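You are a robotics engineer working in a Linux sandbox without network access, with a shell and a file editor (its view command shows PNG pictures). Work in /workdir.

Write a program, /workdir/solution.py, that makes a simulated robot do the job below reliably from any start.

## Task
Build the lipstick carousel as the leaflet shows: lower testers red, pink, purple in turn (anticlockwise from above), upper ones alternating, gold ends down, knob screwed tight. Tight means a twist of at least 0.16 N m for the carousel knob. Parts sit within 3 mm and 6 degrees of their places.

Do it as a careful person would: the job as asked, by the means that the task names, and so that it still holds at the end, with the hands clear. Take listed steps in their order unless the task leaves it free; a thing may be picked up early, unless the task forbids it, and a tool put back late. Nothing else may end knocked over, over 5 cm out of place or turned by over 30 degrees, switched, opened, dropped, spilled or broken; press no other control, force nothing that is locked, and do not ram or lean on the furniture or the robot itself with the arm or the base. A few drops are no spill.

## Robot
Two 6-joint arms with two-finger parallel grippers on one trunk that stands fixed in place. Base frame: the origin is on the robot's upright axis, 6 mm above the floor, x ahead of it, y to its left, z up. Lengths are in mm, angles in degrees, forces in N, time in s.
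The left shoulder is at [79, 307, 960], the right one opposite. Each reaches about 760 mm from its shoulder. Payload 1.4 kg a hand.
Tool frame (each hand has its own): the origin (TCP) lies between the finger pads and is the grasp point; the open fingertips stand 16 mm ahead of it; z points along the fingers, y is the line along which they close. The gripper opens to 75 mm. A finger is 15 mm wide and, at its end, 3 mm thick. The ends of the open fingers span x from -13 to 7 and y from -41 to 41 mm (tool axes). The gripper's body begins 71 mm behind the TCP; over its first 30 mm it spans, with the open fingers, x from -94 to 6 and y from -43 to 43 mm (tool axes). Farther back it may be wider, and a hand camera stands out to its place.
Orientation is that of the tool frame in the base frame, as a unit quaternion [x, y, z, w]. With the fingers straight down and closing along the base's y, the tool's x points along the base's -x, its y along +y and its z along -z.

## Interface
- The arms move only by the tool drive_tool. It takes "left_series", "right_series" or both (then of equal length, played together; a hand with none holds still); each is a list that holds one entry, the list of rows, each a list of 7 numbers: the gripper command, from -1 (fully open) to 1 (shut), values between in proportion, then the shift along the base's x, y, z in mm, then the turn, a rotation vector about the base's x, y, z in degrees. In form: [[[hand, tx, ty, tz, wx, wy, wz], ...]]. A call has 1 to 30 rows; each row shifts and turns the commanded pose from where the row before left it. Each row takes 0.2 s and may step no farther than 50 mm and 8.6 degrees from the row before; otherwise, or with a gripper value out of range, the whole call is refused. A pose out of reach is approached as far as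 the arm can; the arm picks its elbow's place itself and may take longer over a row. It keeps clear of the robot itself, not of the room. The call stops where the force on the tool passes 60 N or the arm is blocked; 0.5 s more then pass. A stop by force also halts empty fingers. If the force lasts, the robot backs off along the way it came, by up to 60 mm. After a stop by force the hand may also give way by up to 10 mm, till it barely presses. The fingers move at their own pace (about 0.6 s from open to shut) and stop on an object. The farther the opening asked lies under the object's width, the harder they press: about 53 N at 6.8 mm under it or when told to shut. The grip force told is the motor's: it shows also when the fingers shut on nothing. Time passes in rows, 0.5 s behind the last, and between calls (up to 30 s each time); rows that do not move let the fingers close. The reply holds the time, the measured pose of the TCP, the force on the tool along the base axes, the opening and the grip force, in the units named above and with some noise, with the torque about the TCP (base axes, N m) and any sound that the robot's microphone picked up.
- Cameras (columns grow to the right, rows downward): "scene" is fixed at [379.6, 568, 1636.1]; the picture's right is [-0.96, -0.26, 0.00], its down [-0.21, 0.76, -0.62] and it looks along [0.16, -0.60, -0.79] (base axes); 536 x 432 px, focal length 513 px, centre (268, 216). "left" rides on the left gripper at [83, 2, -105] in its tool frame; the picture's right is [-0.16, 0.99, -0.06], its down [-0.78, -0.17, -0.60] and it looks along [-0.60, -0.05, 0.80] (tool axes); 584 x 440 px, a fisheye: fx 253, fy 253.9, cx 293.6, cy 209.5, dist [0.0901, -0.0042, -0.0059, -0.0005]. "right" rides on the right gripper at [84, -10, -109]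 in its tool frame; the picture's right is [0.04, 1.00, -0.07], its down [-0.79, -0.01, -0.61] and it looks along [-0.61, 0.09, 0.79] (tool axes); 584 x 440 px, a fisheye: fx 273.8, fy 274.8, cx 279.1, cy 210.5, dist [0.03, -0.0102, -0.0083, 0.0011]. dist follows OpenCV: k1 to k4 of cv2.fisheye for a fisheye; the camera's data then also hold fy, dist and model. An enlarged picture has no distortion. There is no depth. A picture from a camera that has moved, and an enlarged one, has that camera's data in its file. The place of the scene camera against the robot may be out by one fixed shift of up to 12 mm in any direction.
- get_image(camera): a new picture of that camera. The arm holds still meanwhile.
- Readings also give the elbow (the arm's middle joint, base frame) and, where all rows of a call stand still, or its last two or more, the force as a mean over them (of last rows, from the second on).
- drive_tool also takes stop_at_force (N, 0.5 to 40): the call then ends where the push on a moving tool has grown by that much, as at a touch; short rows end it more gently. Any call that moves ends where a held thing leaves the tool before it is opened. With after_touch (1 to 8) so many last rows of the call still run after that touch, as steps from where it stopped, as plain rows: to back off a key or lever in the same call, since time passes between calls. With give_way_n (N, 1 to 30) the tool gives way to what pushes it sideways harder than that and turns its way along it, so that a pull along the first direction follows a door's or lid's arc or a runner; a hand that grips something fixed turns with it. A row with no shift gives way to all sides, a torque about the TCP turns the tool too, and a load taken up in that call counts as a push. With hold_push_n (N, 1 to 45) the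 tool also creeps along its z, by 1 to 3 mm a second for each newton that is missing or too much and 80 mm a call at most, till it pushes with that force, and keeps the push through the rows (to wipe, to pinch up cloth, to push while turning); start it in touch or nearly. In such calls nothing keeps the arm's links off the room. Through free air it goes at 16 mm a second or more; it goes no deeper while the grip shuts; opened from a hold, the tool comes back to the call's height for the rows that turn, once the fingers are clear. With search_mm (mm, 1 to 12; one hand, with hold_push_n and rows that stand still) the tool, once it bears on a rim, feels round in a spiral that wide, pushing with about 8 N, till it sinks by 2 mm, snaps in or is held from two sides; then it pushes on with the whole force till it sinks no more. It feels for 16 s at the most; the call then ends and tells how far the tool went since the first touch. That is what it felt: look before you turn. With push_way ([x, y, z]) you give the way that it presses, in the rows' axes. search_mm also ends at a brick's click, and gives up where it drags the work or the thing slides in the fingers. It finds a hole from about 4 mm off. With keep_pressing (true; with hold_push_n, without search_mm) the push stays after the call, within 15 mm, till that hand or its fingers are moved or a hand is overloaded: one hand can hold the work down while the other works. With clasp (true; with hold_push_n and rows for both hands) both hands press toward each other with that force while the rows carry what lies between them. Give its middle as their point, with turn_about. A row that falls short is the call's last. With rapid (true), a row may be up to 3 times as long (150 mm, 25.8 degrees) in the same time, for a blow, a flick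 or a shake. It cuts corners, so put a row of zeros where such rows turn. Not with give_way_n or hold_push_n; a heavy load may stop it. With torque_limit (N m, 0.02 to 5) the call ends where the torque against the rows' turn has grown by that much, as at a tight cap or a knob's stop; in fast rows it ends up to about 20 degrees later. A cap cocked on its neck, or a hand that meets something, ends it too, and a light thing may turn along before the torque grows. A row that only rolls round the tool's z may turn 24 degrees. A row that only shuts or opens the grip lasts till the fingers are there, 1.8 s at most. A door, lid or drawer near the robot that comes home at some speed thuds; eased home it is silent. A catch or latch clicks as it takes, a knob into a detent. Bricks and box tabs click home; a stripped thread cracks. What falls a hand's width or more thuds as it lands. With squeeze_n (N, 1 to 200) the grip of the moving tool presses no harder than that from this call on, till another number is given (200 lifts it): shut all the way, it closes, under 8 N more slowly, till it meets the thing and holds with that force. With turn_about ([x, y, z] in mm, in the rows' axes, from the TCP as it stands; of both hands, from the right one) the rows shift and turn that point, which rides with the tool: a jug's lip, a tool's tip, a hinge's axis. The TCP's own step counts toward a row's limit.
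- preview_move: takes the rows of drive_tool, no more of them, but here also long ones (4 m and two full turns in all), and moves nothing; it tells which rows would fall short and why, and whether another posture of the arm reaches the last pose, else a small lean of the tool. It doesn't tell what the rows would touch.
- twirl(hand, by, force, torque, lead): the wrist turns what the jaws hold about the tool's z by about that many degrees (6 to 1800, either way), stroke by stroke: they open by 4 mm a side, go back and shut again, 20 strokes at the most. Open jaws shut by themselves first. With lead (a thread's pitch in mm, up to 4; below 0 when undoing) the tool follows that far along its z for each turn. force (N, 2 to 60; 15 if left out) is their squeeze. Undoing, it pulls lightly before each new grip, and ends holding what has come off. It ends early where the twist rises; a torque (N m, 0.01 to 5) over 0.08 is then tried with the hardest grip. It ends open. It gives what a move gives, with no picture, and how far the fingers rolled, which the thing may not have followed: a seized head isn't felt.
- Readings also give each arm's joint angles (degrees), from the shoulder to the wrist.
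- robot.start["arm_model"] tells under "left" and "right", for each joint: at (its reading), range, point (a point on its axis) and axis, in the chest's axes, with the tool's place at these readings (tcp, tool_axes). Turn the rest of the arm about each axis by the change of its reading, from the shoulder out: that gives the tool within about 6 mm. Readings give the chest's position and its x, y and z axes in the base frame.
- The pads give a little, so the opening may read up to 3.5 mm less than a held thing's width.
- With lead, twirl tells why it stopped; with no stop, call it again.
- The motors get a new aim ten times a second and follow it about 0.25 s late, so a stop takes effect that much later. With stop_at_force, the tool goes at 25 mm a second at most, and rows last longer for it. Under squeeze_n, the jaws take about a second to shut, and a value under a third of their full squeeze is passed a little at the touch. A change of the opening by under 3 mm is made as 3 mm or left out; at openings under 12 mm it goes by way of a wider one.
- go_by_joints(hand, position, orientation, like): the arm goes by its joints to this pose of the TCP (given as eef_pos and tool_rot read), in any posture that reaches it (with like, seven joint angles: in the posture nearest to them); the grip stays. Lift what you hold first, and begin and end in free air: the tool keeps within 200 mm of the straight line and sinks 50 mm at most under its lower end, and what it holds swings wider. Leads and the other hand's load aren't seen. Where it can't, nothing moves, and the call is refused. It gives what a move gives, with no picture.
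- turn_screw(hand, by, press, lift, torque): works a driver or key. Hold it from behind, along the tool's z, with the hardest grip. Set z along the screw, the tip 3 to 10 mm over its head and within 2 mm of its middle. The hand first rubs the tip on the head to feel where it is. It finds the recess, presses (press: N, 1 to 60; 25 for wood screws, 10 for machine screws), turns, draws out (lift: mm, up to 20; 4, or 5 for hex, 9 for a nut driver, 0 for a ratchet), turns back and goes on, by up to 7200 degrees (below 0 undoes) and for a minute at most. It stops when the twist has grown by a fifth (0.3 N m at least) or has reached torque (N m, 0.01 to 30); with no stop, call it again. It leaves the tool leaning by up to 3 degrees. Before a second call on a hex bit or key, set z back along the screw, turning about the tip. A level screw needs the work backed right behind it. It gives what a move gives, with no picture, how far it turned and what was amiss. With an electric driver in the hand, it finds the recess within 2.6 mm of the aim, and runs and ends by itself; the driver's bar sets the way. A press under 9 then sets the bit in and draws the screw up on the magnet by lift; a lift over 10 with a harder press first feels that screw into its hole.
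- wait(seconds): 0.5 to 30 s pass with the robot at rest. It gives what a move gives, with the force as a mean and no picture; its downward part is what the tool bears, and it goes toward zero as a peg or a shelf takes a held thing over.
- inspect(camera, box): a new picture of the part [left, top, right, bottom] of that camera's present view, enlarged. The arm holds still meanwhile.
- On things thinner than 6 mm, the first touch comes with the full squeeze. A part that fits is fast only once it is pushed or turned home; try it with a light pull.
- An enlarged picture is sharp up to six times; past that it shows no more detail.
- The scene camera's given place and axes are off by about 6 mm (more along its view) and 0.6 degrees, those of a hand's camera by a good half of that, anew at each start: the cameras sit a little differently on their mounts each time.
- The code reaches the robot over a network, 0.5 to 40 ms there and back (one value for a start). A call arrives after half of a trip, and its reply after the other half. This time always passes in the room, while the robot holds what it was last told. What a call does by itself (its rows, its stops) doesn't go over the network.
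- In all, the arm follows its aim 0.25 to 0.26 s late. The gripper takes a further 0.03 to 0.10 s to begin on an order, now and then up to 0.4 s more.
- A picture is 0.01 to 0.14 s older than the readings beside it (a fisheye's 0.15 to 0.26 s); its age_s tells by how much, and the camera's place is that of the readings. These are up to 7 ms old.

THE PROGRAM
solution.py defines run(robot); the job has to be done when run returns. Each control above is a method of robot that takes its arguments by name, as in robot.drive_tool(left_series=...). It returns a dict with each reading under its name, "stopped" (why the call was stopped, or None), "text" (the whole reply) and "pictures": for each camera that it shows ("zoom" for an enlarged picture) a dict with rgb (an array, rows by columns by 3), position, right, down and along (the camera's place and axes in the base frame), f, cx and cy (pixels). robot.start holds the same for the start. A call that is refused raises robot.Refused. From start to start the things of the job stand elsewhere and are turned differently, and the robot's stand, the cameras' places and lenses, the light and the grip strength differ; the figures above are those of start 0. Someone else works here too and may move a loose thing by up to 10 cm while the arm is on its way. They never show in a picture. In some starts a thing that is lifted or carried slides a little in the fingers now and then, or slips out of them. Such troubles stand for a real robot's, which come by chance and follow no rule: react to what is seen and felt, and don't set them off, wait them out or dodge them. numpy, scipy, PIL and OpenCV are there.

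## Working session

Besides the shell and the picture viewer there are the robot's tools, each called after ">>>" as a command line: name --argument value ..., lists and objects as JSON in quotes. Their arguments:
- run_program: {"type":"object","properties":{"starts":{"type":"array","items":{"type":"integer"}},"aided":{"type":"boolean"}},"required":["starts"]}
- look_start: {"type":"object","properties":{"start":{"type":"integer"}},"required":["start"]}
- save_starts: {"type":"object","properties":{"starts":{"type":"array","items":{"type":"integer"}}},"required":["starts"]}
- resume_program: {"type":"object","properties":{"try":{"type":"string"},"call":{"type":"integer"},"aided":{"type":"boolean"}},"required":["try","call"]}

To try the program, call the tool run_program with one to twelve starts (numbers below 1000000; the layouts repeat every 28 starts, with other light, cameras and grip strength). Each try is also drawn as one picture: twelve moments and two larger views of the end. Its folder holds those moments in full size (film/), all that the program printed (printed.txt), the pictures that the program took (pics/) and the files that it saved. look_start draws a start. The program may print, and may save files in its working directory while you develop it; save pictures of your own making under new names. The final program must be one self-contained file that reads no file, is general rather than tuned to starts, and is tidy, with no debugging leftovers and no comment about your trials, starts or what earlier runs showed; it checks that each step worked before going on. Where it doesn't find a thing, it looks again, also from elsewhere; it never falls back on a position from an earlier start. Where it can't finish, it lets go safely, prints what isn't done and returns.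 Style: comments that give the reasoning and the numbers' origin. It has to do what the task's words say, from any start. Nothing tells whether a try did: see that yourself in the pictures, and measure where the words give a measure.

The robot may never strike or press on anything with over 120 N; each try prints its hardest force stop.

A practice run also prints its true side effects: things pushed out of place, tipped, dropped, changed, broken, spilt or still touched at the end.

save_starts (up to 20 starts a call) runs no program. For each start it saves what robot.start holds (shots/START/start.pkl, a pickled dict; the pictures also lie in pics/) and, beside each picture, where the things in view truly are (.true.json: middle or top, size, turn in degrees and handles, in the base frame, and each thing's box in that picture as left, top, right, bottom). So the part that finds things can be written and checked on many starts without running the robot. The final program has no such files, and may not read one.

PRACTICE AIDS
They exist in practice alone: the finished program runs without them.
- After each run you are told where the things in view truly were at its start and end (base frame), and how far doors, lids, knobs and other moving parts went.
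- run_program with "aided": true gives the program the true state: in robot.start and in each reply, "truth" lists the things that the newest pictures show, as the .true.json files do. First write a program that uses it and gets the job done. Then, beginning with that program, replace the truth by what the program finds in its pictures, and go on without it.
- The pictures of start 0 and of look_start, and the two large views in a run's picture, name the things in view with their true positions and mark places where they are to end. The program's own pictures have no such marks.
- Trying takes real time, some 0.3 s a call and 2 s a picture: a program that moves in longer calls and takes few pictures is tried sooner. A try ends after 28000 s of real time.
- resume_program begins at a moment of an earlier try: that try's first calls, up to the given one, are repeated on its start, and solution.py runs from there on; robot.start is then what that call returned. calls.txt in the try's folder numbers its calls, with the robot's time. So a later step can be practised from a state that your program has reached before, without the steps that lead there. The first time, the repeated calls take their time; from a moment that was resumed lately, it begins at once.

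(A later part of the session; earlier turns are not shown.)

```bash
cd /workdir && cat src/40_arm* src/50_calib*
```

```text
# --------------------------------------------------------------------------
# Driving an arm by its true pose
# --------------------------------------------------------------------------

# How far (degrees) each joint's command has to lead before friction lets it go, as the
# readings show it; a little on the low side, so that corrections do not overshoot.
FRICTION_LEAD = np.array([0.12, 0.42, 0.2, 0.22, 0.15, 0.15])
# How far each joint gives under a load, in degrees per N m, from the lag that goes with the read force.
GIVE = np.array([0.72, 0.75, 0.77, 6.5, 6.3, 5.7])
FIRST_JOINT = np.eye(6)[0]
BALL = 42.0     # balls of this radius cover the arm's links


class Stopped(Trouble):
    """The robot broke off a move."""


class Arm:
    def __init__(self, robot, side):
        self.robot, self.side = robot, side
        self.sign = 1 if side == "left" else -1
        self.kin = Kinematics(robot.start, side)
        self.lens = robot.start["pictures"][side]
        self.given_mount = self.kin.tool.inverse() @ camera_pose(self.lens)
        self.seen_mount = self.given_mount
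        self.shape = HandShape(self.given_mount)
        self.gains = np.ones(3)
        self.other = None
        self.reading = Reading(self.kin.zero, 0.0, FULL_OPENING)
        self.command, self.grip = self.kin.tool, -1.0
        self.held, self.hold = None, None       # the part in the fingers, and its pose in the tool frame
        self.read(robot.start)

    def read(self, reply):
        """The joints are told to 0.1 degrees only; the TCP's place, told to 0.1 mm, refines them."""
        joints = np.array(reply[self.side + "_joint angles"], float)[JOINTS]
        tool, jacobian = self.kin.jacobian(joints)
        J = jacobian[:3]
        joints += np.linalg.solve(J.T @ J + 10 * np.eye(6), J.T @ (reply[self.side + "_eef_pos"] - tool.p))
        swing = (joints[0] - self.reading.joints[0]) / max(self.kin.errors[PLAY], 0.02)
        self.reading = Reading(joints, np.clip(self.reading.play + swing, -1, 1), reply[self.side + "_opening"])
        self.force, self.torque = np.array(reply[self.side + "_ft_force"]), np.array(reply[self.side + "_torque"])
        self.refresh()

    def refresh(self):
        self.pose = self.kin.truth(self.reading)
        if self.held:
            self.held.pose = self.pose @ self.hold

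    @property
    def opening(self):
        return self.reading.opening

    @property
    def posture(self):
        """The joints' readings, less the play that the first one has taken up."""
        return self.reading.joints - FIRST_JOINT * self.kin.errors[PLAY] * self.reading.play

    def posture_for(self, pose):
        """The elbow-up posture for a pose, and how far it falls short."""
        return self.kin.inverse(pose, np.array([bearing(pose.p - self.kin.shoulder), 35, 60, 25, 90, 0]))

    def balls(self, posture):
        """The middles of balls that cover the forearm and the wrist, and of such as cover the hand."""
        tool, points, axes = self.kin.forward(posture + self.kin.slips(posture, self.kin.errors))
        links = np.vstack([np.linspace(points[2], points[3], 9), (points[3] + points[4]) / 2,
                           points[4] + np.outer([0, 40, 80], axes[4])])
        hand = np.vstack([box((-65, -20), (-22, 22), (-65, -20))[[0, 2, 4, 5, 6, 7]], box((-45, 15, 75), [0], [-115])])
        return tool, links, tool.out(hand)

    def mount(self, errors=None):
        errors = self.kin.errors if errors is None else errors
        return self.seen_mount.turned(errors[MOUNT][3:], 5 * UP).shifted(errors[MOUNT][:3])

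    @property
    def camera(self):
        return self.pose @ self.mount()

    def hand(self):
        return HandAt(self.shape, self.pose, self.opening)

    def fisheye(self, points):
        """Where points show in the camera's whole picture."""
        lens, local = self.lens, self.camera.into(points)
        angle = np.arctan2(norm(local[:, :2]), local[:, 2]).clip(0, 1.3)
        angle = angle * (1 + sum(k * angle ** (2 * i + 2) for i, k in enumerate(lens["dist"])))
        return unit(local[:, :2]) * angle[:, None] * [lens["f"], lens["fy"]] + [lens["cx"], lens["cy"]]

    def look(self, points):
        """An enlarged picture that takes in the points."""
        pixels = self.fisheye(np.asarray(points, float))
        size = np.array(self.lens["rgb"].shape[1::-1])
        # Under a sixth of the width there is no more detail; over 400 pixels the rim is stretched too far.
        half = np.clip(np.ptp(pixels, axis=0).max() / 2 + 20, size[0] / 12, 200)
        middle = np.clip((pixels.min(axis=0) + pixels.max(axis=0)) / 2, half, size - half)
        frame = [int(v) for v in np.r_[middle - half, middle + half]]
        picture = self.robot.inspect(camera=self.side, box=frame)["pictures"]["zoom"]
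        view = View(picture, self.camera, self.gains, [self.hand(), self.other.hand()])
        view.arm, view.reading = self, self.reading
        return view

    def drive(self, commands, **options):
        """Sends the arm through commanded poses, one a row."""
        rows = []
        for command in between([self.command, *commands], 49.0, 8.5):
            rows.append([self.grip, *map(float, np.round(command.minus(self.command), 4))])
            self.command = command
        for first in range(0, len(rows), 30):
            try:
                reply = self.robot.drive_tool(**{self.side + "_series": [rows[first:first + 30]]}, **options)
            except self.robot.Refused as refusal:
                raise Unfinished(f"the robot refused a move: {refusal}") from refusal
            self.other.read(reply)
            self.read(reply)
            if reply["stopped"]:
                note("STOP", self.side, reply["stopped"], self.pose, self.force)  #D
                self.command = self.kin.forward(self.reading.joints)[0]
                raise Stopped(f"the {self.side} arm stopped: {reply['stopped']}")

    def move(self, postures, free=True, **options):
        """Goes through postures, one a row, leading each joint by its friction and the first by its play."""
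        joints, play, half_play = self.reading.joints, self.reading.play, self.kin.errors[PLAY]
        commands, way = [], np.zeros(6)
        for posture in postures:
            wanted = posture[0] - (joints[0] - half_play * play)
            if abs(wanted) > 0.02:      # for less than 0.2 mm, crossing the play is not worth it
                play = np.sign(wanted)
            goal = posture + FIRST_JOINT * half_play * play
            way, joints = np.clip(way + (goal - joints) / 0.04, -1, 1), goal
            commands.append(self.kin.forward(joints + way * FRICTION_LEAD)[0])
        # The last row stands still, so that the next picture (0.25 s old) shows the arm at rest.
        self.drive(commands + commands[-1:], **options)
        miss = joints - self.reading.joints
        note('  move', self.side, len(postures), self.pose, 'miss', miss, 'F', self.force, 'op', self.opening)  #D
        if free and norm(self.force) > 20 and np.abs(miss).max() > 3:       # more than friction and sag make
            self.drive(commands[::-1])
            raise Stopped(f"the {self.side} arm met something")
        if free:
            # What is missed in free air is sag under a load, or a command that the robot has changed;
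            # up to 0.25 degrees it is mostly chance.
            chance = 0.75 * np.clip(miss, -0.5, 0.5)
            self.command = self.kin.forward(self.reading.joints + chance + way * FRICTION_LEAD)[0]

    def follow(self, poses, pace=12.0, **options):
        """Goes straight from one true pose to the next, by that many mm a row."""
        postures = [self.posture]
        for pose in between([self.pose, *poses], pace, min(7.0, pace / 2)):
            postures.append(self.kin.inverse(pose, postures[-1])[0])
        self.move(postures[1:], **options)

    def nudge(self, point, shift, **options):
        """Shifts a point of the tool by a few mm.

        Each joint that moves comes to rest a little at random, so only the shoulder and two
        wrist joints move; the others are commanded to where they stick.
        """
        _, points, axes = self.kin.forward(self.kin.true_joints(self.reading, self.kin.errors))
        moving = [1, 3, 4]
        slopes = np.radians(np.cross(axes[moving], point - points[moving])).T
        shifts = np.linspace(0, shift, int(norm(shift) / 3) + 2)[1:]
        steps = np.zeros((len(shifts), 6))
        steps[:, moving] = np.linalg.solve(slopes.T @ slopes + 0.1 * np.eye(3), slopes.T @ shifts.T).T
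        self.move(self.posture + steps, **options)

    def bear(self, poses, forces, **options):
        """Goes through true poses, one a row, and pushes straight down with these forces.

        A command that merely lies lower would make the soft wrist skid forward, so each
        joint is led by what it gives under its own share of the load.
        """
        posture, commands = self.posture, []
        for pose, force in zip(poses, forces):
            posture = self.kin.inverse(pose, posture)[0]
            levers = np.degrees(self.kin.jacobian(posture + self.kin.slips(posture, self.kin.errors))[1][2]) / 1000
            lead = -GIVE * levers * force
            room = np.abs(np.where(lead < 0, *self.kin.limits.T) - posture) - 1.5
            commands.append(posture + lead / max(1.0, np.max(np.abs(lead) / np.maximum(room, 0.1))))
        self.move(commands, free=False, **options)

    def set_fingers(self, opening, **options):
        self.grip = float(np.clip(1 - 2 * opening / FULL_OPENING, -1, 1))
        self.drive([self.command], **options)

    def open_wide(self):
        if self.grip > -1:
            self.set_fingers(FULL_OPENING)

    def take(self, part):
        self.held, self.hold = part, self.pose.inverse() @ part.pose


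def camera_pose(picture):
    return Pose(picture["position"], turn(turn_of(np.c_[picture["right"], picture["down"], picture["along"]])))


def between(poses, shift, angle):
    """Poses along straight legs, no farther apart than that; the first is left out."""
    steps = []
    for a, b in zip(poses, poses[1:]):
        gap = b.minus(a)
        count = int(max(norm(gap[:3]) / shift, norm(gap[3:]) / angle)) + 1
        steps += [a.plus(gap * (i + 1) / count) for i in range(count)]
    return steps


# --------------------------------------------------------------------------
# Calibration: the fingers tell how a camera sits, the parts how an arm errs
# --------------------------------------------------------------------------

def balance_colours(arm, views, table):
    """The counter is grey, and fills most of the patch before the robot."""
    patch = box(range(430, 730, 15), range(-350, 351, 15), [table])
    shades = np.vstack([view.pick(view.rgb, view.project(patch[view.sees(patch, ())])) for view in views]) + 1.0
    arm.gains[:] = 1 / np.median(shades / shades.mean(axis=1, keepdims=True), axis=0)


def find_mount(arm, views):
    """Sets the camera's place on the hand by where the open fingers show in its pictures."""
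    fingers = Part("fingers", Pose([0, 0, 0]), 1.0)
    belief = Belief(fingers.pose, 2.5, 2.5, 0.3, 0.3)       # the brief's error of a hand camera's place
    sightings = []
    for view in views:
        own = copy.copy(view)
        own.expected, own.hands, own.spread = arm.given_mount, [], np.full(6, 0.01)
        sightings += Find([own], fingers, belief).sightings
    fingers.pose = Pose(np.median([sighting.part.pose.p for sighting in sightings], axis=0))
    for reach in (3, 2, 2):
        for sighting in sightings:
            sighting.part = fingers
            sighting.match(reach)
        adjust(sightings, {fingers: belief})
    arm.seen_mount = fingers.pose.inverse() @ arm.given_mount
    arm.shape = HandShape(arm.seen_mount)
    return sightings


def calibrate(bench, sightings, slack):
    """One least-squares step for both arms' errors, the kit's scale, the counter's height and all poses."""
    parts = list({id(s.part): s.part for s in sightings}.values())
    views = list({id(s.view): s.view for s in sightings}.values())
    count = len(ERROR_MEAN)
    scale, table, first = 2 * count, 2 * count + 1, 2 * count + 2
    index = {id(thing): first + 6 * i + np.arange(6) for i, thing in enumerate(parts + views)}
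    index.update({id(arm): count * i + np.arange(count) for i, arm in enumerate(bench.arms)})
    H = np.zeros((first + 6 * len(parts + views),) * 2)
    g = np.zeros(len(H))

    def add(columns, slopes, misses):
        H[np.ix_(columns, columns)] += slopes.T @ slopes
        g[columns] += slopes.T @ misses

    for arm in bench.arms:
        add(index[id(arm)], np.diag(1 / ERROR_SPREAD), (arm.kin.errors - ERROR_MEAN) / ERROR_SPREAD)
    add([scale], np.array([[20.0]]), np.array([20 * (bench.scale - 1)]))
    for part in parts:
        # All stand on the counter; the testers stand on the rack's floor, with some play.
        racked = part.kind == "tester"
        rest = Pose(np.r_[part.pose.p[:2], bench.table + racked * RACK_FLOOR * bench.scale],
                    turn(turn_onto(part.axis, UP)) @ part.pose.R)
        root = Belief(rest, 100, *((1.0, 1.0) if racked else (0.15, 0.03)), spin_of(part, 30)).inverse
        add(np.r_[index[id(part)], table], np.c_[root, -root[:, 2]], root @ part.pose.minus(rest))
    for view in views:
        arm = view.arm
        poses = [arm.kin.truth(view.reading, errors) @ arm.mount(errors)
                 for errors in arm.kin.errors + 0.01 * np.eye(count + 1, count, -1)]
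        slopes = np.array([pose.minus(poses[0]) / 0.01 for pose in poses[1:]]).T
        off = view.pose.minus(poses[0]) / view.spread
        weight = 1 / np.sqrt(1 + off @ off / (12 * slack ** 2))
        add(np.r_[index[id(view)], index[id(arm)]], weight * np.c_[np.eye(6), -slopes] / view.spread[:, None],
            weight * off)
    for sighting in sightings:
        misses, by_part, by_view, by_scale = sighting.equations(slack)
        add(np.r_[index[id(sighting.part)], index[id(sighting.view)], scale], np.c_[by_part, by_view, by_scale], misses)

    step = -np.linalg.solve(H, g)
    bench.scale += step[scale]
    bench.table += step[table]
    for arm in bench.arms:
        arm.kin.errors = arm.kin.errors + step[index[id(arm)]]
        arm.refresh()
    for thing in parts + views:
        thing.pose = thing.pose.plus(step[index[id(thing)]])
    for part in bench.parts:
        part.scale = bench.scale


def spin_of(part, degrees):
    """Only a plate shows how it is turned about its axis."""
    return degrees if len(part.shape.cups) else 0.0
```

```bash
cd /workdir && cat src/60_bench* src/70_plan*
```

```text
# --------------------------------------------------------------------------
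# The bench: what stands where
# --------------------------------------------------------------------------

LARGE_PARTS = [(kind, None) for kind in ("large plate", "small plate", "drum")]
SMALL_PARTS = ([("tester", colour) for colour in 2 * CAP_COLOURS]
               + [(kind, None) for kind in ("spacer", "knob", "ring", "ring")])
BODY_PAINTS = {"foot": "maroon", "large plate": "cream", "small plate": "cream", "drum": "maroon", "spacer": "maroon",
               "knob": "gold", "ring": "steel"}
RACK_FLOOR = 4.0
RESTS = {"left": (340, 310, 1030), "right": (240, -470, 1000)}      # the left arm has a shelf behind it
# Lookout posts (x, y outward, z, heading inward, tilt).  Near the middle they clear the
# post on a counter of ordinary height; together they vary every joint, for the calibration.
LOOKOUTS = [(350, 280, 1040, 25, 15), (400, 150, 1030, 30, 15), (400, 90, 1030, 0, 22), (450, 130, 1030, 15, 40),
            (450, 240, 1030, -20, 22), (450, 400, 1000, 10, 20), (520, 380, 950, 50, 25), (560, 320, 930, 70, 32),
            (590, 310, 930, 25, 28)]


class Bench:
    def __init__(self, robot):
        self.robot = robot
        self.arms = self.left, self.right = Arm(robot, "left"), Arm(robot, "right")
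        self.left.other, self.right.other = self.right, self.left
        self.parts, self.foot, self.clutter = [], None, np.zeros((0, 3))
        self.scale, self.table = 1.0, 740.0     # first guesses; both are measured in the survey

    def retire(self, arm):
        """Back and outward, clear of the work."""
        rest = Pose(RESTS[arm.side], attitude(0, 10))
        if norm(rest.p - arm.pose.p) > 15 or norm(rest.minus(arm.pose)[3:]) > 3:
            Room(self, arm).travel(rest)

    def tour(self):
        """Wide pictures from all lookout posts that an empty hand can go to."""
        views = []
        for arm in self.arms:
            for x, y, z, heading, tilt in () if arm.held else LOOKOUTS:
                pose, room = Pose([x, arm.sign * y, z], attitude(-arm.sign * heading, tilt)), Room(self, arm)
                if room.gap(arm.posture_for(pose)[0]) > ENOUGH:
                    room.travel(pose)
                    arm.open_wide()
                    views.append(arm.look(arm.camera.out([[-0.9, -0.25, 1], [0.9, -0.25, 1]])))
            self.retire(arm)
        return views

    def overview(self):
        """The fixed camera's colours all over the counter, with the grain smoothed away; NaN behind the arms."""
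        picture = self.robot.get_image(camera="scene")["pictures"]["scene"]
        view = View(picture, camera_pose(picture), np.ones(3))
        points = box(range(390, 800, 3), range(-480, 441, 3), [self.table + 10])
        pixels, sights = view.project(points), unit(points - view.pose.p)
        colours = view.pick(cv2.GaussianBlur(view.rgb.astype(np.float32), (0, 0), 2.0), pixels)
        for arm in self.arms:
            _, links, hand = arm.balls(arm.posture)
            ways = np.vstack([np.linspace(arm.kin.shoulder, links[0], 6), links, hand]) - view.pose.p
            behind = (norm(ways) ** 2 - (sights @ ways.T) ** 2).min(axis=1) < (2 * BALL) ** 2
            colours[behind | ~view.covers(pixels)] = np.nan
        return colours / np.nanmedian(colours, axis=0)

    def place_views(self, views):
        for view in views:
            arm = view.arm
            tool = arm.kin.truth(view.reading)
            view.expected = view.pose = tool @ arm.mount()
            view.hands[0] = HandAt(arm.shape, tool, view.reading.opening)

    def fit_arms(self, views, finds):
        sightings = [sighting for find in finds for sighting in find.sightings]
        for find in finds:
            for sighting in find.sightings:
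                sighting.part = find.original
        for slack in (300, 30, 6, 3, 2, 1.5):
            if slack < 5:
                for sighting in sightings:
                    sighting.trace()
                    sighting.match(slack)
            calibrate(self, sightings, slack)
        note('calib', len(sightings), np.array([v.pose.minus(v.arm.kin.truth(v.reading) @ v.arm.mount()) for v in views]).std(0), np.mean([s.share() for s in sightings]), 100 * self.scale, self.table)  #D
        self.place_views(views)

    def find_foot(self, views):
        """The foot is by far the thickest maroon patch; seen from all sides, it calibrates the arms."""
        places = []
        for view in views:
            depth = cv2.distanceTransform(cv2.medianBlur(np.uint8(view.paint("maroon") > 0.5), 9), cv2.DIST_L2, 3)
            _, thickness, _, pixel = cv2.minMaxLoc(depth)
            place = view.on_level(pixel, self.table)
            if thickness * view.pose.into(place)[2] / view.f > 25:
                places.append(place)
        if len(places) < 4:
            raise Trouble("the carousel's foot is not to be seen")
        self.foot = Part("foot", Pose(np.median(places, axis=0)), self.scale)
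        self.parts.append(self.foot)
        for shift, angle in ((14, 2.5), (3, 0.6)):
            finds = [Find([view], self.foot, Belief(self.foot.pose, shift, shift, angle, angle, view.expected.p))
                     for view in views]
            least = 0.85 * np.median([find.edges for find in finds])
            self.fit_arms(views, [find for find in finds if find.edges > least])

    def likely_places(self, part, views, others, most):
        """Places on the counter where the views agree on the part's paint, the likeliest first."""
        paint = part.colour or BODY_PAINTS[part.kind]
        xs, ys = np.arange(330, 850, 4.0), np.arange(-560, 560, 4.0)
        grid = np.stack(np.meshgrid(xs, ys, part.badge[2], indexing="ij"), axis=-1)[:, :, 0]
        votes, voters = np.zeros(grid.shape[:2]), np.full(grid.shape[:2], 0.3)
        for view in views:
            pixels = view.project(grid)
            suits = view.pick(view.paint(paint), pixels)
            # A view in which a (black) finger is in the way has no say.
            weight = view.covers(pixels) * np.maximum(1 - view.pick(view.paint("black"), pixels), suits)
            weight = weight * (300 / norm(grid - view.pose.p)).clip(0, 1) ** 2
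            votes, voters = votes + weight * suits, voters + weight
        size = min(part.radius, 50) / 4
        votes = ndimage.gaussian_filter(votes / voters, 0.5 * size) - 0.5 * ndimage.gaussian_filter(votes / voters, 1.5 * size)
        peaks = (votes == ndimage.maximum_filter(votes, int(2 * size) + 1)) & (votes > 0.05)
        places = grid[peaks][np.argsort(-votes[peaks])]
        for other in others:
            places = places[other.distance(places - part.badge + part.pose.p + 5 * part.axis) > 2]
        return places[:most]

    def best_views(self, part, views, others, most):
        """The views that show most of a part."""
        cloud, others = thinned(part.cloud(), 30), [other for other in others if other is not part]
        worth = [view.sees(cloud, others).mean() ** 2 * view.f / norm(part.middle - view.pose.p) for view in views]
        return [views[i] for i in np.argsort(worth)[::-1][:most] if worth[i] > 0.1]

    def bareness(self, find, others):
        """How much of what shows right round a find is grey; a print on a box has no counter round it."""
        points = np.r_[find.part.middle[:2], self.table] + (find.part.reach + 6) * circle(24)
        shades = [view.pick(view.hsv(), view.project(points[view.sees(points, others, find.part)]))[:, 1]
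                  for view in (sighting.view for sighting in find.sightings)]
        return np.mean(np.concatenate([[0], *shades]) < 0.25)

    def search(self, part, views, others):
        """Seeks a part all over the counter, in the attitude and at the height that it has.

        Gives the best find's score, and a twin of the part at its pose.
        """
        best = (0.0, None)
        for place in self.likely_places(part, views, others, 6):
            trial = part.at(part.pose.shifted(place - part.badge))
            chosen = self.best_views(trial, views, others, 3)
            if len(part.shape.cups):
                spins = np.arange(0, 360 / len(part.shape.cups), 15)
                trial = max((Find(chosen[:1], part, Belief(trial.pose.plus([0, 0, 0, 0, 0, spin]), 8, 0.5, 0, 5), others)
                             for spin in spins), key=lambda find: find.score).part
            find = Find(chosen, part, Belief(trial.pose, 4, 0.8, 0, spin_of(part, 3)), others)
            score = find.score * (1.0 if part.colour else min(1.0, 0.4 + self.bareness(find, others)))
            note('  candidate', part, find.part.pose.p, find.score, score)  #D
            if score > best[0] and all(other.distance(find.part.middle[None])[0] > 5 for other in others):
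                best = (score, find.part)
            if best[0] > SURE - 0.1:      # wide pictures are too coarse for more
                break
        return best

    def find_parts(self, views, wanted):
        """Gives those that it did not find."""
        missing = []
        for kind, colour in wanted:
            part = Part(kind, Pose([0, 0, self.table]), self.scale, colour)
            if colour:
                part.pose, part.sunk = part.pose.shifted(RACK_FLOOR * self.scale * UP), 16.0
            score, twin = self.search(part, views, self.parts)
            note('search', part, twin and twin.pose.p, score)  #D
            if score > LIKELY:
                self.parts.append(twin)
            else:
                missing.append((kind, colour and "cap"))
        return missing

    def sort_colours(self, views):
        """Shares out the colours among the testers, two of each; that is surer than naming each on its own."""
        testers, colours, costs = [part for part in self.parts if part.colour], 2 * CAP_COLOURS, []
        for tester in testers:
            shades = [view.pick(view.hsv(), view.project(points))
                      for view in self.best_views(tester, views, self.parts, 6)
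                      for paint, points in Sighting(view, tester, self.parts).painted().items() if paint != "gold"]
            hue, saturation, brightness = np.vstack(shades or [[0, 0, 1]]).T
            off = np.median([wrap(hue), saturation, np.log(brightness)], axis=1) - [CAP_SHADES[c] for c in colours]
            costs.append(norm(off / SHADE_SPREAD) ** 2)
            note('  shade', tester, off[0] + CAP_SHADES[colours[0]], costs[-1][:5])  #D
        for i, j in zip(*linear_sum_assignment(costs)):
            testers[i].colour = colours[j]

    def recalibrate(self, views):
        finds = [Find([view], part, Belief(part.pose, 1.8, 1.2, 0, spin_of(part, 1)), self.parts) for part in self.parts
                 for view in self.best_views(part, views, self.parts, 3 if part.colour else 18 if part.radius > 50 else 6)]
        self.fit_arms(views, [find for find in finds if find.edges > 0.5 and find.fit > 0.55])

    def find_clutter(self, views):
        """Columns of points over the counter, away from the kit, behind which no view shows bare counter."""
        levels = self.table + np.arange(7, 100, 7)
        points = box(np.arange(400, 740, 6), np.arange(-560, 520, 6), levels)
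        bare, filled = np.zeros(len(points)), np.zeros(len(points))
        for view in views:
            pixels = view.project(points)
            _, saturation, brightness = view.pick(view.hsv(), pixels).T
            bare += view.covers(pixels) & (saturation < 0.35) & (brightness > 0.6)
            filled += view.covers(pixels) & (saturation > 0.35)
        solid = (bare < 1) & (filled >= 3)
        for part in self.parts:
            solid[solid] = part.distance(points[solid]) > 14
        self.clutter = points[np.logical_and.accumulate(solid.reshape(-1, len(levels)), axis=1).ravel()]

    def interpret(self, views):
        """Calibrates the arms and finds the kit in the pictures of a tour."""
        for arm in self.arms:
            own = [view for view in views if view.arm is arm]
            balance_colours(arm, own, self.table)
            find_mount(arm, own)
        self.place_views(views)
        self.find_foot(views)
        missing = []
        for wanted in (LARGE_PARTS, SMALL_PARTS):
            missing = self.find_parts(views, missing + wanted)
            self.recalibrate(views)
        missing = self.find_parts(views, missing)
        if missing:
            raise Trouble("not to be seen: " + ", ".join(kind for kind, _ in missing))
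        self.sort_colours(views)
        self.parts += [Part("socket", Pose(np.r_[part.pose.p[:2], self.table]), self.scale)
                       for part in self.parts if part.colour]
        self.find_clutter(views)
        self.ground = Delaunay([part.pose.p[:2] for part in self.parts])

    def find_again(self, part, views, mounted):
        """Seeks a part that was moved or has fallen."""
        others = [other for other in self.parts if other is not part and other.kind != "socket"]
        trial = part.at(Pose([0, 0, self.table + (RACK_FLOOR * self.scale if part.colour else 0)]))
        trial.sunk = 16.0 if part.colour else -1.0
        score, twin = self.search(trial, views, others)
        note('again', part, score, twin and twin.pose.p)  #D
        if score < LIKELY:
            raise Lost(part)
        part.pose, part.sunk = twin.pose, twin.sunk

    def steady_tour(self):
        """A tour during which nothing was moved, if there is such a one in three."""
        for arm in self.arms:
            self.retire(arm)
        after = self.overview()
        for _ in range(3):
            before, views, after = after, self.tour(), self.overview()
            note('overview change', np.nanmax(np.abs(after - before)), np.isnan(after).mean())  #D
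            # The grain leaves 0.06 of the counter's brightness; a steel ring, the faintest part, makes 0.3.
            if np.nanmax(np.abs(after - before)) < 0.17:
                break
        return views

    def survey(self):
        """Tours until the whole kit is found."""
        for _ in range(3):
            try:
                return self.interpret(self.steady_tour())
            except Trouble as trouble:
                print(f"Looking again, for {trouble}.")
                note('AGAIN', trouble)  #D
                self.parts, self.scale = [], 1.0
                for arm in self.arms:
                    arm.kin.errors = ERROR_MEAN.copy()
                    arm.refresh()
        raise Trouble("the kit was not found complete")


# --------------------------------------------------------------------------
# Keeping clear: gaps, the choice of poses, and routes
# --------------------------------------------------------------------------

AMPLE = 14.0        # the gap kept on the way: the arm cuts corners and swings by a few mm
ENOUGH = 6.0        # the gap wanted at a grip or a fit, where the hand is steered by sight
# The shop's furniture that can be within reach: a shelf unit behind the left shoulder (its corner's
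# x and y) and the wall at the counter's left end (y), each some centimetres nearer than it was ever seen.
SHELF, WALL = (175.0, 350.0), 620.0


class Room:
    """What an arm has to keep clear of: the furniture, the parts, other things, and the other arm."""

    def __init__(self, bench, arm, without=(), rival=None):
        self.arm, self.table = arm, bench.table
        parts = [part for part in bench.parts if part is not arm.held and part not in without]
        self.points = np.vstack([bench.clutter, *(part.cloud() for part in parts)])
        self.rival = np.vstack(arm.other.balls(arm.other.posture_for(rival)[0] if rival else arm.other.posture)[1:])

    def hand_gap(self, pose, opening, load=None):
        """The least gap round the hand at a pose, and round a part that it carries."""
        local = pose.into(self.points)
        local = local[np.all(np.abs(local + 87 * UP) < np.array([100, 58, 103]) + AMPLE, axis=1)]
        gap = AMPLE
        for block, shift in self.arm.shape.blocks(opening):
            # The fingers are meant to come close to the counter.
            gap = block.distance(local - shift).min(initial=gap)
            gap = min(gap, pose.out(block.corners + shift)[:, 2].min() - self.table + ENOUGH * shift.any())
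        if load:
            near = self.points[norm(self.points - load.middle) < load.reach + AMPLE]
            gap = min(load.distance(near).min(initial=gap), load.cloud()[:, 2].min() - self.table,
                      load.distance(self.rival).min() - BALL)
        return gap

    def arm_gap(self, posture):
        """The tool's pose in a posture, and the least gap round the arm's links."""
        tool, links, hand = self.arm.balls(posture)
        high = self.points[self.points[:, 2] > links[:, 2].min() - BALL - AMPLE]
        balls = np.vstack([links, hand])
        return tool, min(cdist(links, high).min(initial=1e3), links[:, 2].min() - self.table,
                         np.maximum(hand[:, 0] - SHELF[0], SHELF[1] - hand[:, 1]).min(), WALL - balls[:, 1].max(),
                         cdist(balls, self.rival).min() - BALL) - BALL

    def choose(self, options, opening, least=-20.0):
        """The best of options (cost, poses, tag) as (worth, poses, tag); worth is the gap less the cost."""
        best = (least, None, None)
        for cost, poses, tag in sorted(options, key=lambda option: option[0]):
            gap = ENOUGH
            for pose in poses:
                if gap - cost > best[0] and gap > 0.5:
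                    gap = min(gap, self.hand_gap(pose, opening))
            for pose in poses:
                if gap - cost > best[0] and gap > 0.5:
                    posture, short = self.arm.posture_for(pose) if self.arm.kin.may_reach(pose) else (None, 1)
                    gap = min(gap, self.arm_gap(posture)[1] - AMPLE + ENOUGH) if short < 0.3 else 0
            if gap - cost > best[0] and gap > 0.5:
                best = (gap - cost, poses, tag)
        return best

    def gap(self, posture):
        arm = self.arm
        tool, gap = self.arm_gap(posture)
        return min(gap, self.hand_gap(tool, arm.opening, arm.held and arm.held.at(tool @ arm.hold)))

    def length(self, a, b):
        """How far the hand's outer parts go from one posture to another: 3 mm for a degree of its turn."""
        poses = [self.arm.kin.forward(posture)[0] for posture in (a, (a + b) / 2, b)]
        return sum(norm(step[:3]) + 3 * norm(step[3:]) for step in (poses[1].minus(poses[0]), poses[2].minus(poses[1])))

    def route(self, goal):
        """The shortest clear chain of postures to a pose, by way of places above and behind both ends."""
        arm = self.arm
        nodes = [arm.posture, arm.posture_for(goal)[0]]
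        gaps = [self.gap(node) for node in nodes]

        def clear(i, j):
            # Near a tight end the gap may be as small as there, but it has to widen on the way.
            length = self.length(nodes[i], nodes[j])
            shares = np.random.default_rng(0).permutation(np.linspace(0, 1, int(length / 14) + 3)[1:-1])
            return all(self.gap(nodes[i] + share * (nodes[j] - nodes[i])) + 1.5
                       > min(AMPLE, gaps[i] + 0.05 * share * length, gaps[j] + 0.05 * (1 - share) * length)
                       for share in shares)

        if clear(0, 1):
            return nodes
        for end, pose in enumerate((arm.pose, goal)):
            back = unit((arm.kin.shoulder - pose.p) * [1, 1, 0])
            for rise, retreat in itertools.product((0, 45, 100, 180, 270), (0, 90, 190)):
                if (rise or retreat) and pose.p[2] + rise < self.table + 370:
                    node = arm.kin.inverse(pose.shifted(rise * UP + retreat * back), nodes[end])[0]
                    if self.gap(node) >= AMPLE:
                        nodes, gaps = nodes + [node], gaps + [AMPLE]
        spots = np.array([self.arm.kin.forward(node)[0].out([[0, 0, 0], [80, 0, -100]]).ravel() for node in nodes])
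        costs, checked = cdist(spots, spots) + 40, set()
        while True:
            before = shortest_path(costs, indices=0, return_predecessors=True)[1]
            chain = [1]
            while before[chain[0]] >= 0:
                chain.insert(0, before[chain[0]])
            if chain[0] != 0:
                raise Trouble(f"the {arm.side} arm has no clear way")
            for leg in zip(chain, chain[1:]):
                if leg not in checked and not clear(*leg):
                    costs[leg] = 0      # no edge
                    break
                checked.add(leg)
            else:
                return [nodes[i] for i in chain]

    def travel(self, goal):
        """Each leg starts and ends gently, so that the arm neither cuts corners nor jerks its load."""
        chain, postures = self.route(goal), []
        for a, b in zip(chain, chain[1:]):
            shares = (1 - np.cos(np.linspace(0, np.pi, int(self.length(a, b) / 32) + 4)[1:])) / 2
            postures += list(a + np.outer(shares, b - a))
        self.arm.move(postures)
```

```bash
cd /workdir && cat src/80_build*
```

```text
# --------------------------------------------------------------------------
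# Handling: taking a part, and putting it on the post or into a cup
# --------------------------------------------------------------------------

FINGERTIP = np.array([6.3, 0.0, 16.0])      # the corner that is lowest when the hand is tilted
# For each kind, the radius that is gripped, and how far below the top the fingertips reach.
GRIPS = {"ring": (16.9, 7.3), "large plate": (14, 12), "small plate": (14, 13), "spacer": (10.9, 14),
         "drum": (22, 13), "knob": (15, 16), "tester": (9.4, 18)}
TILTS = (45, 48, 42, 50, 38, 52, 34, 55, 57, 59, 62, 65, 68)
SWINGS = range(-72, 73, 8)      # the hand's heading against the line from the shoulder
STANDOFF = 45.0                 # back along the fingers by this much, they are clear above the part
SLACK = 14.0                    # the fingers come and go this much wider than the part
SQUEEZE = 20.0                  # ample for parts of 100 g at the most
SEAT, CUP_DEPTH = FOOT[5][1], CUP[2][1] - CUP[0][1]


def gripping(part, heading, tilt):
    """The tool's pose for a grip on an upright part; its axis runs just behind the fingertips' corner."""
    axes = attitude(heading, tilt)
    return Pose(part.top - GRIPS[part.kind][1] * part.scale * UP + 1.5 * level(heading) - axes @ FINGERTIP, axes)


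def carrying(hold, base, heading, lean=0.0):
    """The tool's pose at which a held part stands upright on base, or leans back by some degrees."""
    axes = turn(turn_onto(hold.R[:, 2], UP))
    axes = turn([0, 0, heading - heading_of(axes)]) @ axes @ turn([0, -lean, 0])
    return Pose(base - axes @ hold.p, axes)


def backed(pose, by=STANDOFF):
    return pose.shifted(-by * pose.R[:, 2])


def width_of(part):
    return 2 * GRIPS[part.kind][0] * part.scale


def grips(arm, part):
    """The pads give by up to 3.5 mm."""
    return -4.5 < arm.opening - width_of(part) < 2


def ball(middle, radius):
    return middle + radius * np.vstack([circle(8), UP, -UP])


def cup_of(plate, number):
    return plate.pose.out(plate.scale * plate.shape.cups[number])


class Handler:
    """Plans grips, takes parts and sets them down."""

    def __init__(self, bench):
        self.bench, self.foot = bench, bench.foot
        self.stack = [bench.foot]       # the foot and all that is mounted on it
        self.side = 0.0                 # the swing that is preferred; a new try comes from another side

    def later(self, gone=()):
        """A stand-in for planning, with the carousel at its full size and without some parts."""
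        later, bench = copy.copy(self), copy.copy(self.bench)
        bench.parts = [part for part in bench.parts if part not in gone] + [Part("carousel", self.foot.pose, bench.scale)]
        later.bench = bench
        return later

    def headings(self, arm, place):
        """Headings for the hand at a place, each with its cost."""
        return [(0.03 * abs(swing - self.side), bearing(place - arm.kin.shoulder) + swing) for swing in SWINGS]

    def watch_post(self, arm):
        """Where an arm's camera sees the post about square to the other hand's heading."""
        heading = -65 * arm.sign
        return Pose(self.foot.pose.p - 200 * level(heading) + 235 * UP, attitude(heading, 42))

    def watch(self, arm):
        pose = self.watch_post(arm)
        if norm(pose.p - arm.pose.p) > 15:
            Room(self.bench, arm).travel(pose)
        arm.open_wide()

    def seat_cost(self, arm, seat):
        """Cups on the hand's side of the post are best seen and reached."""
        return 0.03 * (seat - self.foot.pose.p)[:2] @ unit((seat - arm.kin.shoulder)[:2])

    def best_place(self, arm, part, seat, hold):
        """The best way to set a held part on its seat, as (worth, poses, (heading, lean, drop))."""
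        options = []
        # The post has to pass the gripper's body, and the camera has to stay off the counter: the lowest
        # ring can only be brought within some mm of its seat, leaning as far as its short bore lets it.
        for lean, drop in ((0, 0), (4, 0), (7, 0), (9, 2), (9, 5)) if part.kind == "ring" else ((0, 0),):
            for cost, heading in self.headings(arm, seat):
                end = carrying(hold, seat + drop * UP, heading, lean)
                entry = 30 if part.colour else self.foot.top[2] + 15 - seat[2]
                options.append((cost + 0.1 * (lean + drop) + self.seat_cost(arm, seat),
                                [end, backed(end), end.shifted(entry * UP)], (heading, lean, drop)))
        return Room(self.bench, arm, [part], self.watch_post(arm.other)).choose(options, width_of(part) + SLACK)

    def way_onto(self, arm, seat):
        _, poses, way = self.best_place(arm, arm.held, seat, arm.hold)
        note('put', arm.held, way)  #D
        if not poses:
            raise BadHold(f"the {arm.held} cannot be fitted as it is held")
        return way

    def plan(self, part, seat):
        """The best (worth, arm, grip) by which a part is brought to a seat, or merely taken if there is none."""
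        best = (-20.0, None, None)
        for rank, arm in enumerate(sorted(self.bench.arms, key=lambda arm: norm(part.pose.p - arm.kin.shoulder))):
            room = Room(self.bench, arm, rival=self.watch_post(arm.other))
            for tilt in TILTS:
                extra = rank + 0.04 * abs(tilt - (52 if part.kind == "knob" else 45))
                options = [(cost + extra, [gripping(part, heading, tilt), backed(gripping(part, heading, tilt))], None)
                           for cost, heading in self.headings(arm, part.pose.p)]
                worth, poses, _ = room.choose(options, width_of(part) + SLACK, best[0] + 0.2)
                if poses and seat is not None:
                    worth = min(worth, self.best_place(arm, part, seat, poses[0].inverse() @ part.pose)[0] - extra)
                if poses and worth > best[0]:
                    best = (worth, arm, poses[0])
        note('plan', part, part.pose.p, best[0], best[1] and best[1].side, best[2])  #D
        return best

    def sight_loose(self, arm, part):
        view = arm.look(ball(part.middle, part.reach + 5))
        rest = Pose(part.pose.p, turn(turn_onto(part.axis, UP)) @ part.pose.R)
        belief = Belief(rest, 2, 0.5, 1.5 if part.colour else 0.2, spin_of(part, 2))
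        part.pose = measure([view], {part: belief}, self.bench.parts)[part].pose
        check(part)  #D

    def close_on(self, arm, part, offset, sight, squeeze):
        """Steers the fingertips to an offset from the part's top, looking after each step, and grips."""
        allowed = np.array([1.8, 1.3, 1.0 if part.kind == "ring" else 1.8])
        for attempt in range(8):
            sight(arm, part)
            miss = part.top + offset - arm.pose.out(FINGERTIP)
            note(' grip miss', miss @ turn([0, 0, heading_of(arm.pose.R)]))  #D
            if np.all(np.abs(miss @ turn([0, 0, heading_of(arm.pose.R)])) < allowed * (1 + 0.15 * attempt)):
                break
            if norm(miss) > 15:
                raise Lost(part)
            arm.nudge(arm.pose.p, miss)
        else:
            raise Trouble(f"the fingers could not be brought round the {part}")
        arm.set_fingers(0, squeeze_n=squeeze)
        note(' gripped', arm.opening, width_of(part))  #D
        if not grips(arm, part):
            raise Trouble(f"the fingers did not close on the {part}")
        arm.take(part)

    def pick(self, arm, part, grip):
        offset = grip.out(FINGERTIP) - part.top
        self.watch(arm.other)
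        arm.set_fingers(width_of(part) + SLACK)
        Room(self.bench, arm).travel(backed(grip))
        self.sight_loose(arm, part)
        grip = grip.shifted(part.top + offset - grip.out(FINGERTIP))
        arm.follow([backed(grip, 30), grip])
        self.close_on(arm, part, offset, self.sight_loose, SQUEEZE)
        arm.hold.p[1] -= arm.hold.out(part.height * UP)[1]      # the jaws have centred it
        arm.follow([arm.pose.shifted(30 * UP)], 6)
        part.sunk = -1.0

    def let_go(self, arm):
        part, arm.held = arm.held, None
        arm.set_fingers(width_of(part) + SLACK)
        arm.follow([backed(arm.pose)])

    def free_spots(self, arm, part):
        """Places amid the kit (so surely on the counter) with room for a part, each with its cost."""
        spots = box(range(400, 680, 20), range(-400, 401, 20), [self.bench.table])
        spots = spots[self.bench.ground.find_simplex(spots[:, :2]) >= 0]
        room = cdist(spots[:, :2], Room(self.later().bench, arm, [part]).points[::3, :2]).min(axis=1) - part.reach
        costs = 0.02 * np.abs(norm((spots - arm.kin.shoulder)[:, :2]) - 500) - 0.08 * room.clip(0, 50)
        return [(costs[i], spots[i]) for i in np.argsort(costs) if room[i] > 10][:25]

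    def set_down(self, arm):
        """Stands the held part on a free spot, as upright as its hold allows."""
        part, options = arm.held, []
        for (cost, spot), lean in itertools.product(self.free_spots(arm, part), (0, -8, 8, -20, 20, -45, 45, -90, 90)):
            for extra, heading in self.headings(arm, spot)[::3]:
                pose = carrying(arm.hold, spot, heading, lean)
                pose = pose.shifted((spot[2] - part.at(pose @ arm.hold).cloud()[:, 2].min()) * UP)
                options.append((cost + extra + np.sqrt(abs(lean)), [pose.shifted(25 * UP), pose, backed(pose)], None))
        poses = Room(self.later().bench, arm).choose(options, width_of(part) + SLACK)[1]
        if not poses:
            raise Trouble(f"there is no room to set the {part} down")
        note('set down', part, poses[1])  #D
        Room(self.bench, arm).travel(poses[0])
        arm.follow(poses[1:2], 5, free=False)
        self.let_go(arm)
        part.pose = part.pose.shifted((self.bench.table - part.cloud()[:, 2].min()) * UP)

    def drag(self, part):
        """Draws a part that is too far off for a grip nearer, with the shut fingertips pressed on its top.

        Rolled to the side, the camera is out of the way and the hand can lie flatter, which adds 5 cm of reach.
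        """
        best = (-20.0, None, None)
        for arm in self.bench.arms:
            room, options = Room(self.bench, arm, [part], self.watch_post(arm.other)), []
            ahead = bearing(part.pose.p - arm.kin.shoulder)
            for length, aside in itertools.product((80, 55, 30), (0, -25, 25, -45, 45, -62, 62)):
                shift = -length * level(ahead + aside)
                if min(part.at(part.pose.shifted(share * shift)).distance(room.points).min() for share in (0.5, 1)) < 12:
                    continue
                cost = 0.08 * max(norm((part.pose.p + shift - arm.kin.shoulder)[:2]) - 670, 0) + 0.01 * length
                for tilt, roll, swing in itertools.product((56, 60, 63, 66), (-90, -65, 65, 90), (0, -12, 12)):
                    axes = attitude(ahead + swing, tilt, roll)
                    # Pressed beyond its middle, a tall part does not tip toward the hand.
                    aim = part.top + 0.25 * min(part.height, width_of(part)) * level(ahead)
                    pose = Pose(aim - axes @ [2, -3 * np.sign(roll), 16], axes)
                    options.append((cost + 0.1 * (tilt - 56) + 0.03 * abs(swing),
                                    [pose.shifted(20 * UP), pose, pose.shifted(shift), pose.shifted(shift + 20 * UP)], arm))
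            found = room.choose(options, 0, best[0])
            best = found if found[1] else best
        _, poses, arm = best
        note('drag', part, best[0], poses and (arm.side, poses[1], poses[2].p - poses[1].p))  #D
        if not poses:
            raise Trouble(f"the {part} is out of reach")
        self.watch(arm.other)
        arm.set_fingers(0, squeeze_n=SQUEEZE)
        Room(self.bench, arm).travel(poses[0])
        planned = part.top
        self.sight_loose(arm, part)
        poses = [pose.shifted(part.top - planned) for pose in poses]
        path = [poses[1], poses[1], *between(poses[1:3], 4, 5)]
        arm.follow(poses[1:2], 5)
        arm.bear(path, [1.5] * len(path))
        arm.follow(poses[3:], 6)
        part.pose = part.pose.shifted(poses[2].p - poses[1].p)
        self.sight_loose(arm, part)


class Fitter(Handler):
    """Puts parts on the post and testers into the cups."""

    def seat(self):
        """Where the next part on the post comes to rest."""
        heights = [part.height for part in self.stack[1:] if not part.colour]
        return self.foot.pose.p + (SEAT * self.bench.scale + sum(heights)) * UP

    def shift_stack(self, shift):
        for part in self.stack:
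            part.pose = part.pose.shifted(shift * [1, 1, 0])

    def spin_plate(self, plate, angle):
        for part in [plate, *plate.riders.values()]:
            part.pose = part.pose.turned([0, 0, angle], self.foot.pose.p)

    def follow_twin(self, part, twin):
        """Moves the whole stack to where one of its parts was seen."""
        self.shift_stack(twin.pose.p - part.pose.p)
        self.spin_plate(part, spin_of(part, twin.pose.minus(part.pose)[5]))

    def mounted(self, part, doubt):
        """A plate with testers on one side leans within the play of its bore."""
        return Belief(part.pose, 2 * doubt, 0.7, 0.1 + spin_of(part, 0.4), spin_of(part, 3 * doubt))

    def look_both(self, arm, points):
        """The arms' calibrations differ by up to 6 mm, so the onlooker's place counts for less."""
        views = [arm.look(points), arm.other.look(points)]
        views[1].spread = 3 * VIEW_SPREAD
        return views

    def sight_plate(self, arm, plate):
        """Measures how a plate is turned; the testers' colours tell its like cups apart."""
        views = self.look_both(arm, ball(plate.top, plate.radius))
        self.follow_twin(plate, measure(views, {plate: self.mounted(plate, 1.3)}, self.bench.parts)[plate])
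        suits = {}
        for angle in np.arange(0, 360, 360 / len(plate.shape.cups)):
            twins = [rider.at(rider.pose.turned([0, 0, angle], plate.pose.p)) for rider in plate.riders.values()]
            suits[angle] = 0.3 * (angle == 0) + sum(view.pick(view.paint(twin.colour), view.project(ball(twin.badge, 5))).mean()
                                                    for view in views for twin in twins)
        note(' plate suits', np.array(list(suits.values())))  #D
        self.spin_plate(plate, max(suits, key=suits.get))

    def enter(self, arm, target, mouth, depth, heading):
        """Brings the held part that deep over or into a mouth on the target; gives the mouth's place.

        A step errs by about 1 mm each way and the chamfers catch 2.7 mm, so both cameras look after
        every step; a part that has landed on the rim is lifted and lined up anew.
        """
        part, stuck, deepest = arm.held, 0, -1.0
        Room(self.bench, arm).travel(carrying(arm.hold, mouth + 15 * UP, heading))
        mouth, seen, onlooker = target.pose.into(mouth), target, None
        below = 30 if target is self.foot else mouth[2] - target.height / 2
        for attempt in range(30):
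            views = self.look_both(arm, np.vstack([ball(part.middle, part.reach),
                                                   ball(seen.pose.out(mouth) - below * UP, 32)]))
            doubt = 0.6 if attempt else 1.3
            if onlooker:
                views[1].expected, views[1].spread = onlooker, 1.5 * VIEW_SPREAD
            twins = measure(views, {part: Belief(part.pose, doubt, doubt, 2 * doubt, spin_of(part, 2), arm.pose.p),
                                    target: self.mounted(target, doubt).about(Pose(seen.pose.p, target.pose.R))},
                            self.bench.parts)
            part.pose, seen, onlooker = twins[part].pose, twins[target], views[1].pose
            arm.take(part)
            check(part, seen)  #D
            if part.colour and abs(seen.pose.minus(target.pose)[5]) > 12:
                raise Trouble(f"the {target} has turned")
            self.follow_twin(target, seen)
            goal = seen.pose.out(mouth)
            aside, sunk = norm((goal - part.pose.p)[:2]), (goal - part.pose.p)[2]
            note(' enter', (goal - part.pose.p) @ turn([0, 0, heading]), 'lean', part.lean)  #D
            if sunk > depth and aside < 2.7:
                return goal
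            stuck, deepest = (0, sunk) if sunk > deepest + 0.5 or sunk < -1 else (stuck + 1, deepest)
            lined_up = aside < 1.3 + 0.03 * attempt and part.lean < 1.5 and sunk > -6
            if lined_up and stuck < 3 or sunk > 0.5 and aside < 2.7 and stuck < 2 and part.lean < 4:
                # The hand skids forward as soon as it bears on something, so it aims a little short.
                arm.nudge(part.pose.p, (goal - part.pose.p) * [1, 1, 0] - 0.4 * level(heading)
                          - min(depth + 3 - sunk, 7.0 if sunk < 0 else 9.0) * UP, free=False)
            elif sunk > -1:
                arm.nudge(part.pose.p, (sunk + 4) * UP)
            elif aside > 3.5 or sunk < -7 or part.lean > 1.3:
                arm.follow([carrying(arm.hold, goal + 3.5 * UP, heading)], 5)
            else:
                arm.nudge(part.pose.p, goal + 2.8 * UP - part.pose.p)
        raise Trouble(f"the {part} would not go in")

    def verify(self, arm, part, seat):
        """Sees that a part sits upright on its seat."""
        twin = part.at(Pose(seat, turn(turn_onto(part.axis, UP)) @ part.pose.R))
        views = self.look_both(arm, ball(twin.middle, twin.reach + 10))
        seen = measure(views, {twin: Belief(twin.pose, 2, 1, 1.5 if part.colour else 0.5, spin_of(part, 4))},
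                       [other for other in self.bench.parts if other is not part])[twin]
        check(seen)  #D
        if abs(seen.pose.p[2] - seat[2]) > 3.5 or seen.lean > 6 or norm(seen.pose.p - seat) > 12:
            raise Lost(part)
        part.pose = twin.pose
        self.stack.append(part)
        if not part.colour:
            self.follow_twin(part, seen)

    def put_on_post(self, arm):
        part = arm.held
        heading, lean, drop = self.way_onto(arm, self.seat())
        # The upper testers may hide the post, so the drum is aimed by their plate.
        target = self.plates()[-1] if part.kind == "drum" else self.foot
        tip = self.enter(arm, target, self.foot.top, 6.5, heading)
        # The thread ends in a shoulder 12 mm down, on which a part can still catch.
        for depth in (19, 22, 26):
            arm.nudge(part.pose.p, tip - depth * UP - 0.5 * level(heading) - part.pose.p, free=False)
            if part.pose.p[2] < tip[2] - 15:
                break
        else:
            raise Trouble(f"the {part} sticks on the post")
        seat = np.r_[tip[:2], self.seat()[2] + drop]
        arm.follow([carrying(arm.hold, (part.pose.p + seat) / 2, heading, lean),
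                    carrying(arm.hold, seat, heading, lean)], 6, free=False)
        note(' above seat', part.pose.p - seat)  #D
        self.let_go(arm)
        self.verify(arm, part, self.seat())

    def plates(self):
        return [part for part in self.stack if len(part.shape.cups)]

    def put_in_cup(self, arm, plate, number):
        part, depth = arm.held, CUP_DEPTH * plate.scale
        heading = self.way_onto(arm, cup_of(plate, number))[0]
        rim = self.enter(arm, plate, cup_of(plate, number) + depth * UP, 4.5, heading)
        arm.nudge(part.pose.p, rim - (depth - 1) * UP - part.pose.p, free=False)
        note(' above seat', part.pose.p - rim + depth * UP)  #D
        if part.pose.p[2] > rim[2] - 6:
            raise Trouble(f"the {part} sticks in its cup")
        self.let_go(arm)
        self.verify(arm, part, cup_of(plate, number))

    def swing(self, arm, plate, angle):
        """Turns a plate by up to a right angle: the fingers stand loosely round a tester and lead it along."""
        post, options = self.foot.pose.p, []
        ahead = bearing(post - arm.kin.shoulder)
        self.watch(arm.other)
        for tester, share, tilt, follow in itertools.product(plate.riders.values(), (1.0, 0.7, 0.4), (45, 52), (0.5, 0.8)):
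            poses = []
            for step in np.linspace(0, share * angle, 5):
                there = tester.at(tester.pose.turned([0, 0, step], post))
                poses.append(gripping(there, ahead + follow * wrap(bearing(post - there.pose.p) - ahead), tilt))
            cost = 10 * (1 - share) + self.seat_cost(arm, poses[2].p) + 0.04 * tilt + follow
            options.append((cost, [backed(poses[0]), *poses, backed(poses[-1])], share * angle))
        width = width_of(tester)
        _, poses, angle = Room(self.bench, arm, without=plate.riders.values()).choose(options, width + 8)
        if not poses:
            raise Trouble(f"the {plate} cannot be turned")
        note('swing', angle)  #D
        arm.set_fingers(width + SLACK)
        Room(self.bench, arm).travel(poses[0])
        arm.follow(poses[1:2])
        arm.set_fingers(width + 4)
        arm.follow(poses[2:-1], 5, free=False)
        arm.set_fingers(width + SLACK)
        arm.follow(poses[-1:])
        self.spin_plate(plate, angle - 10 * np.sign(angle))     # the play in the fingers and in the cup is lost
        self.sight_plate(arm, plate)
```

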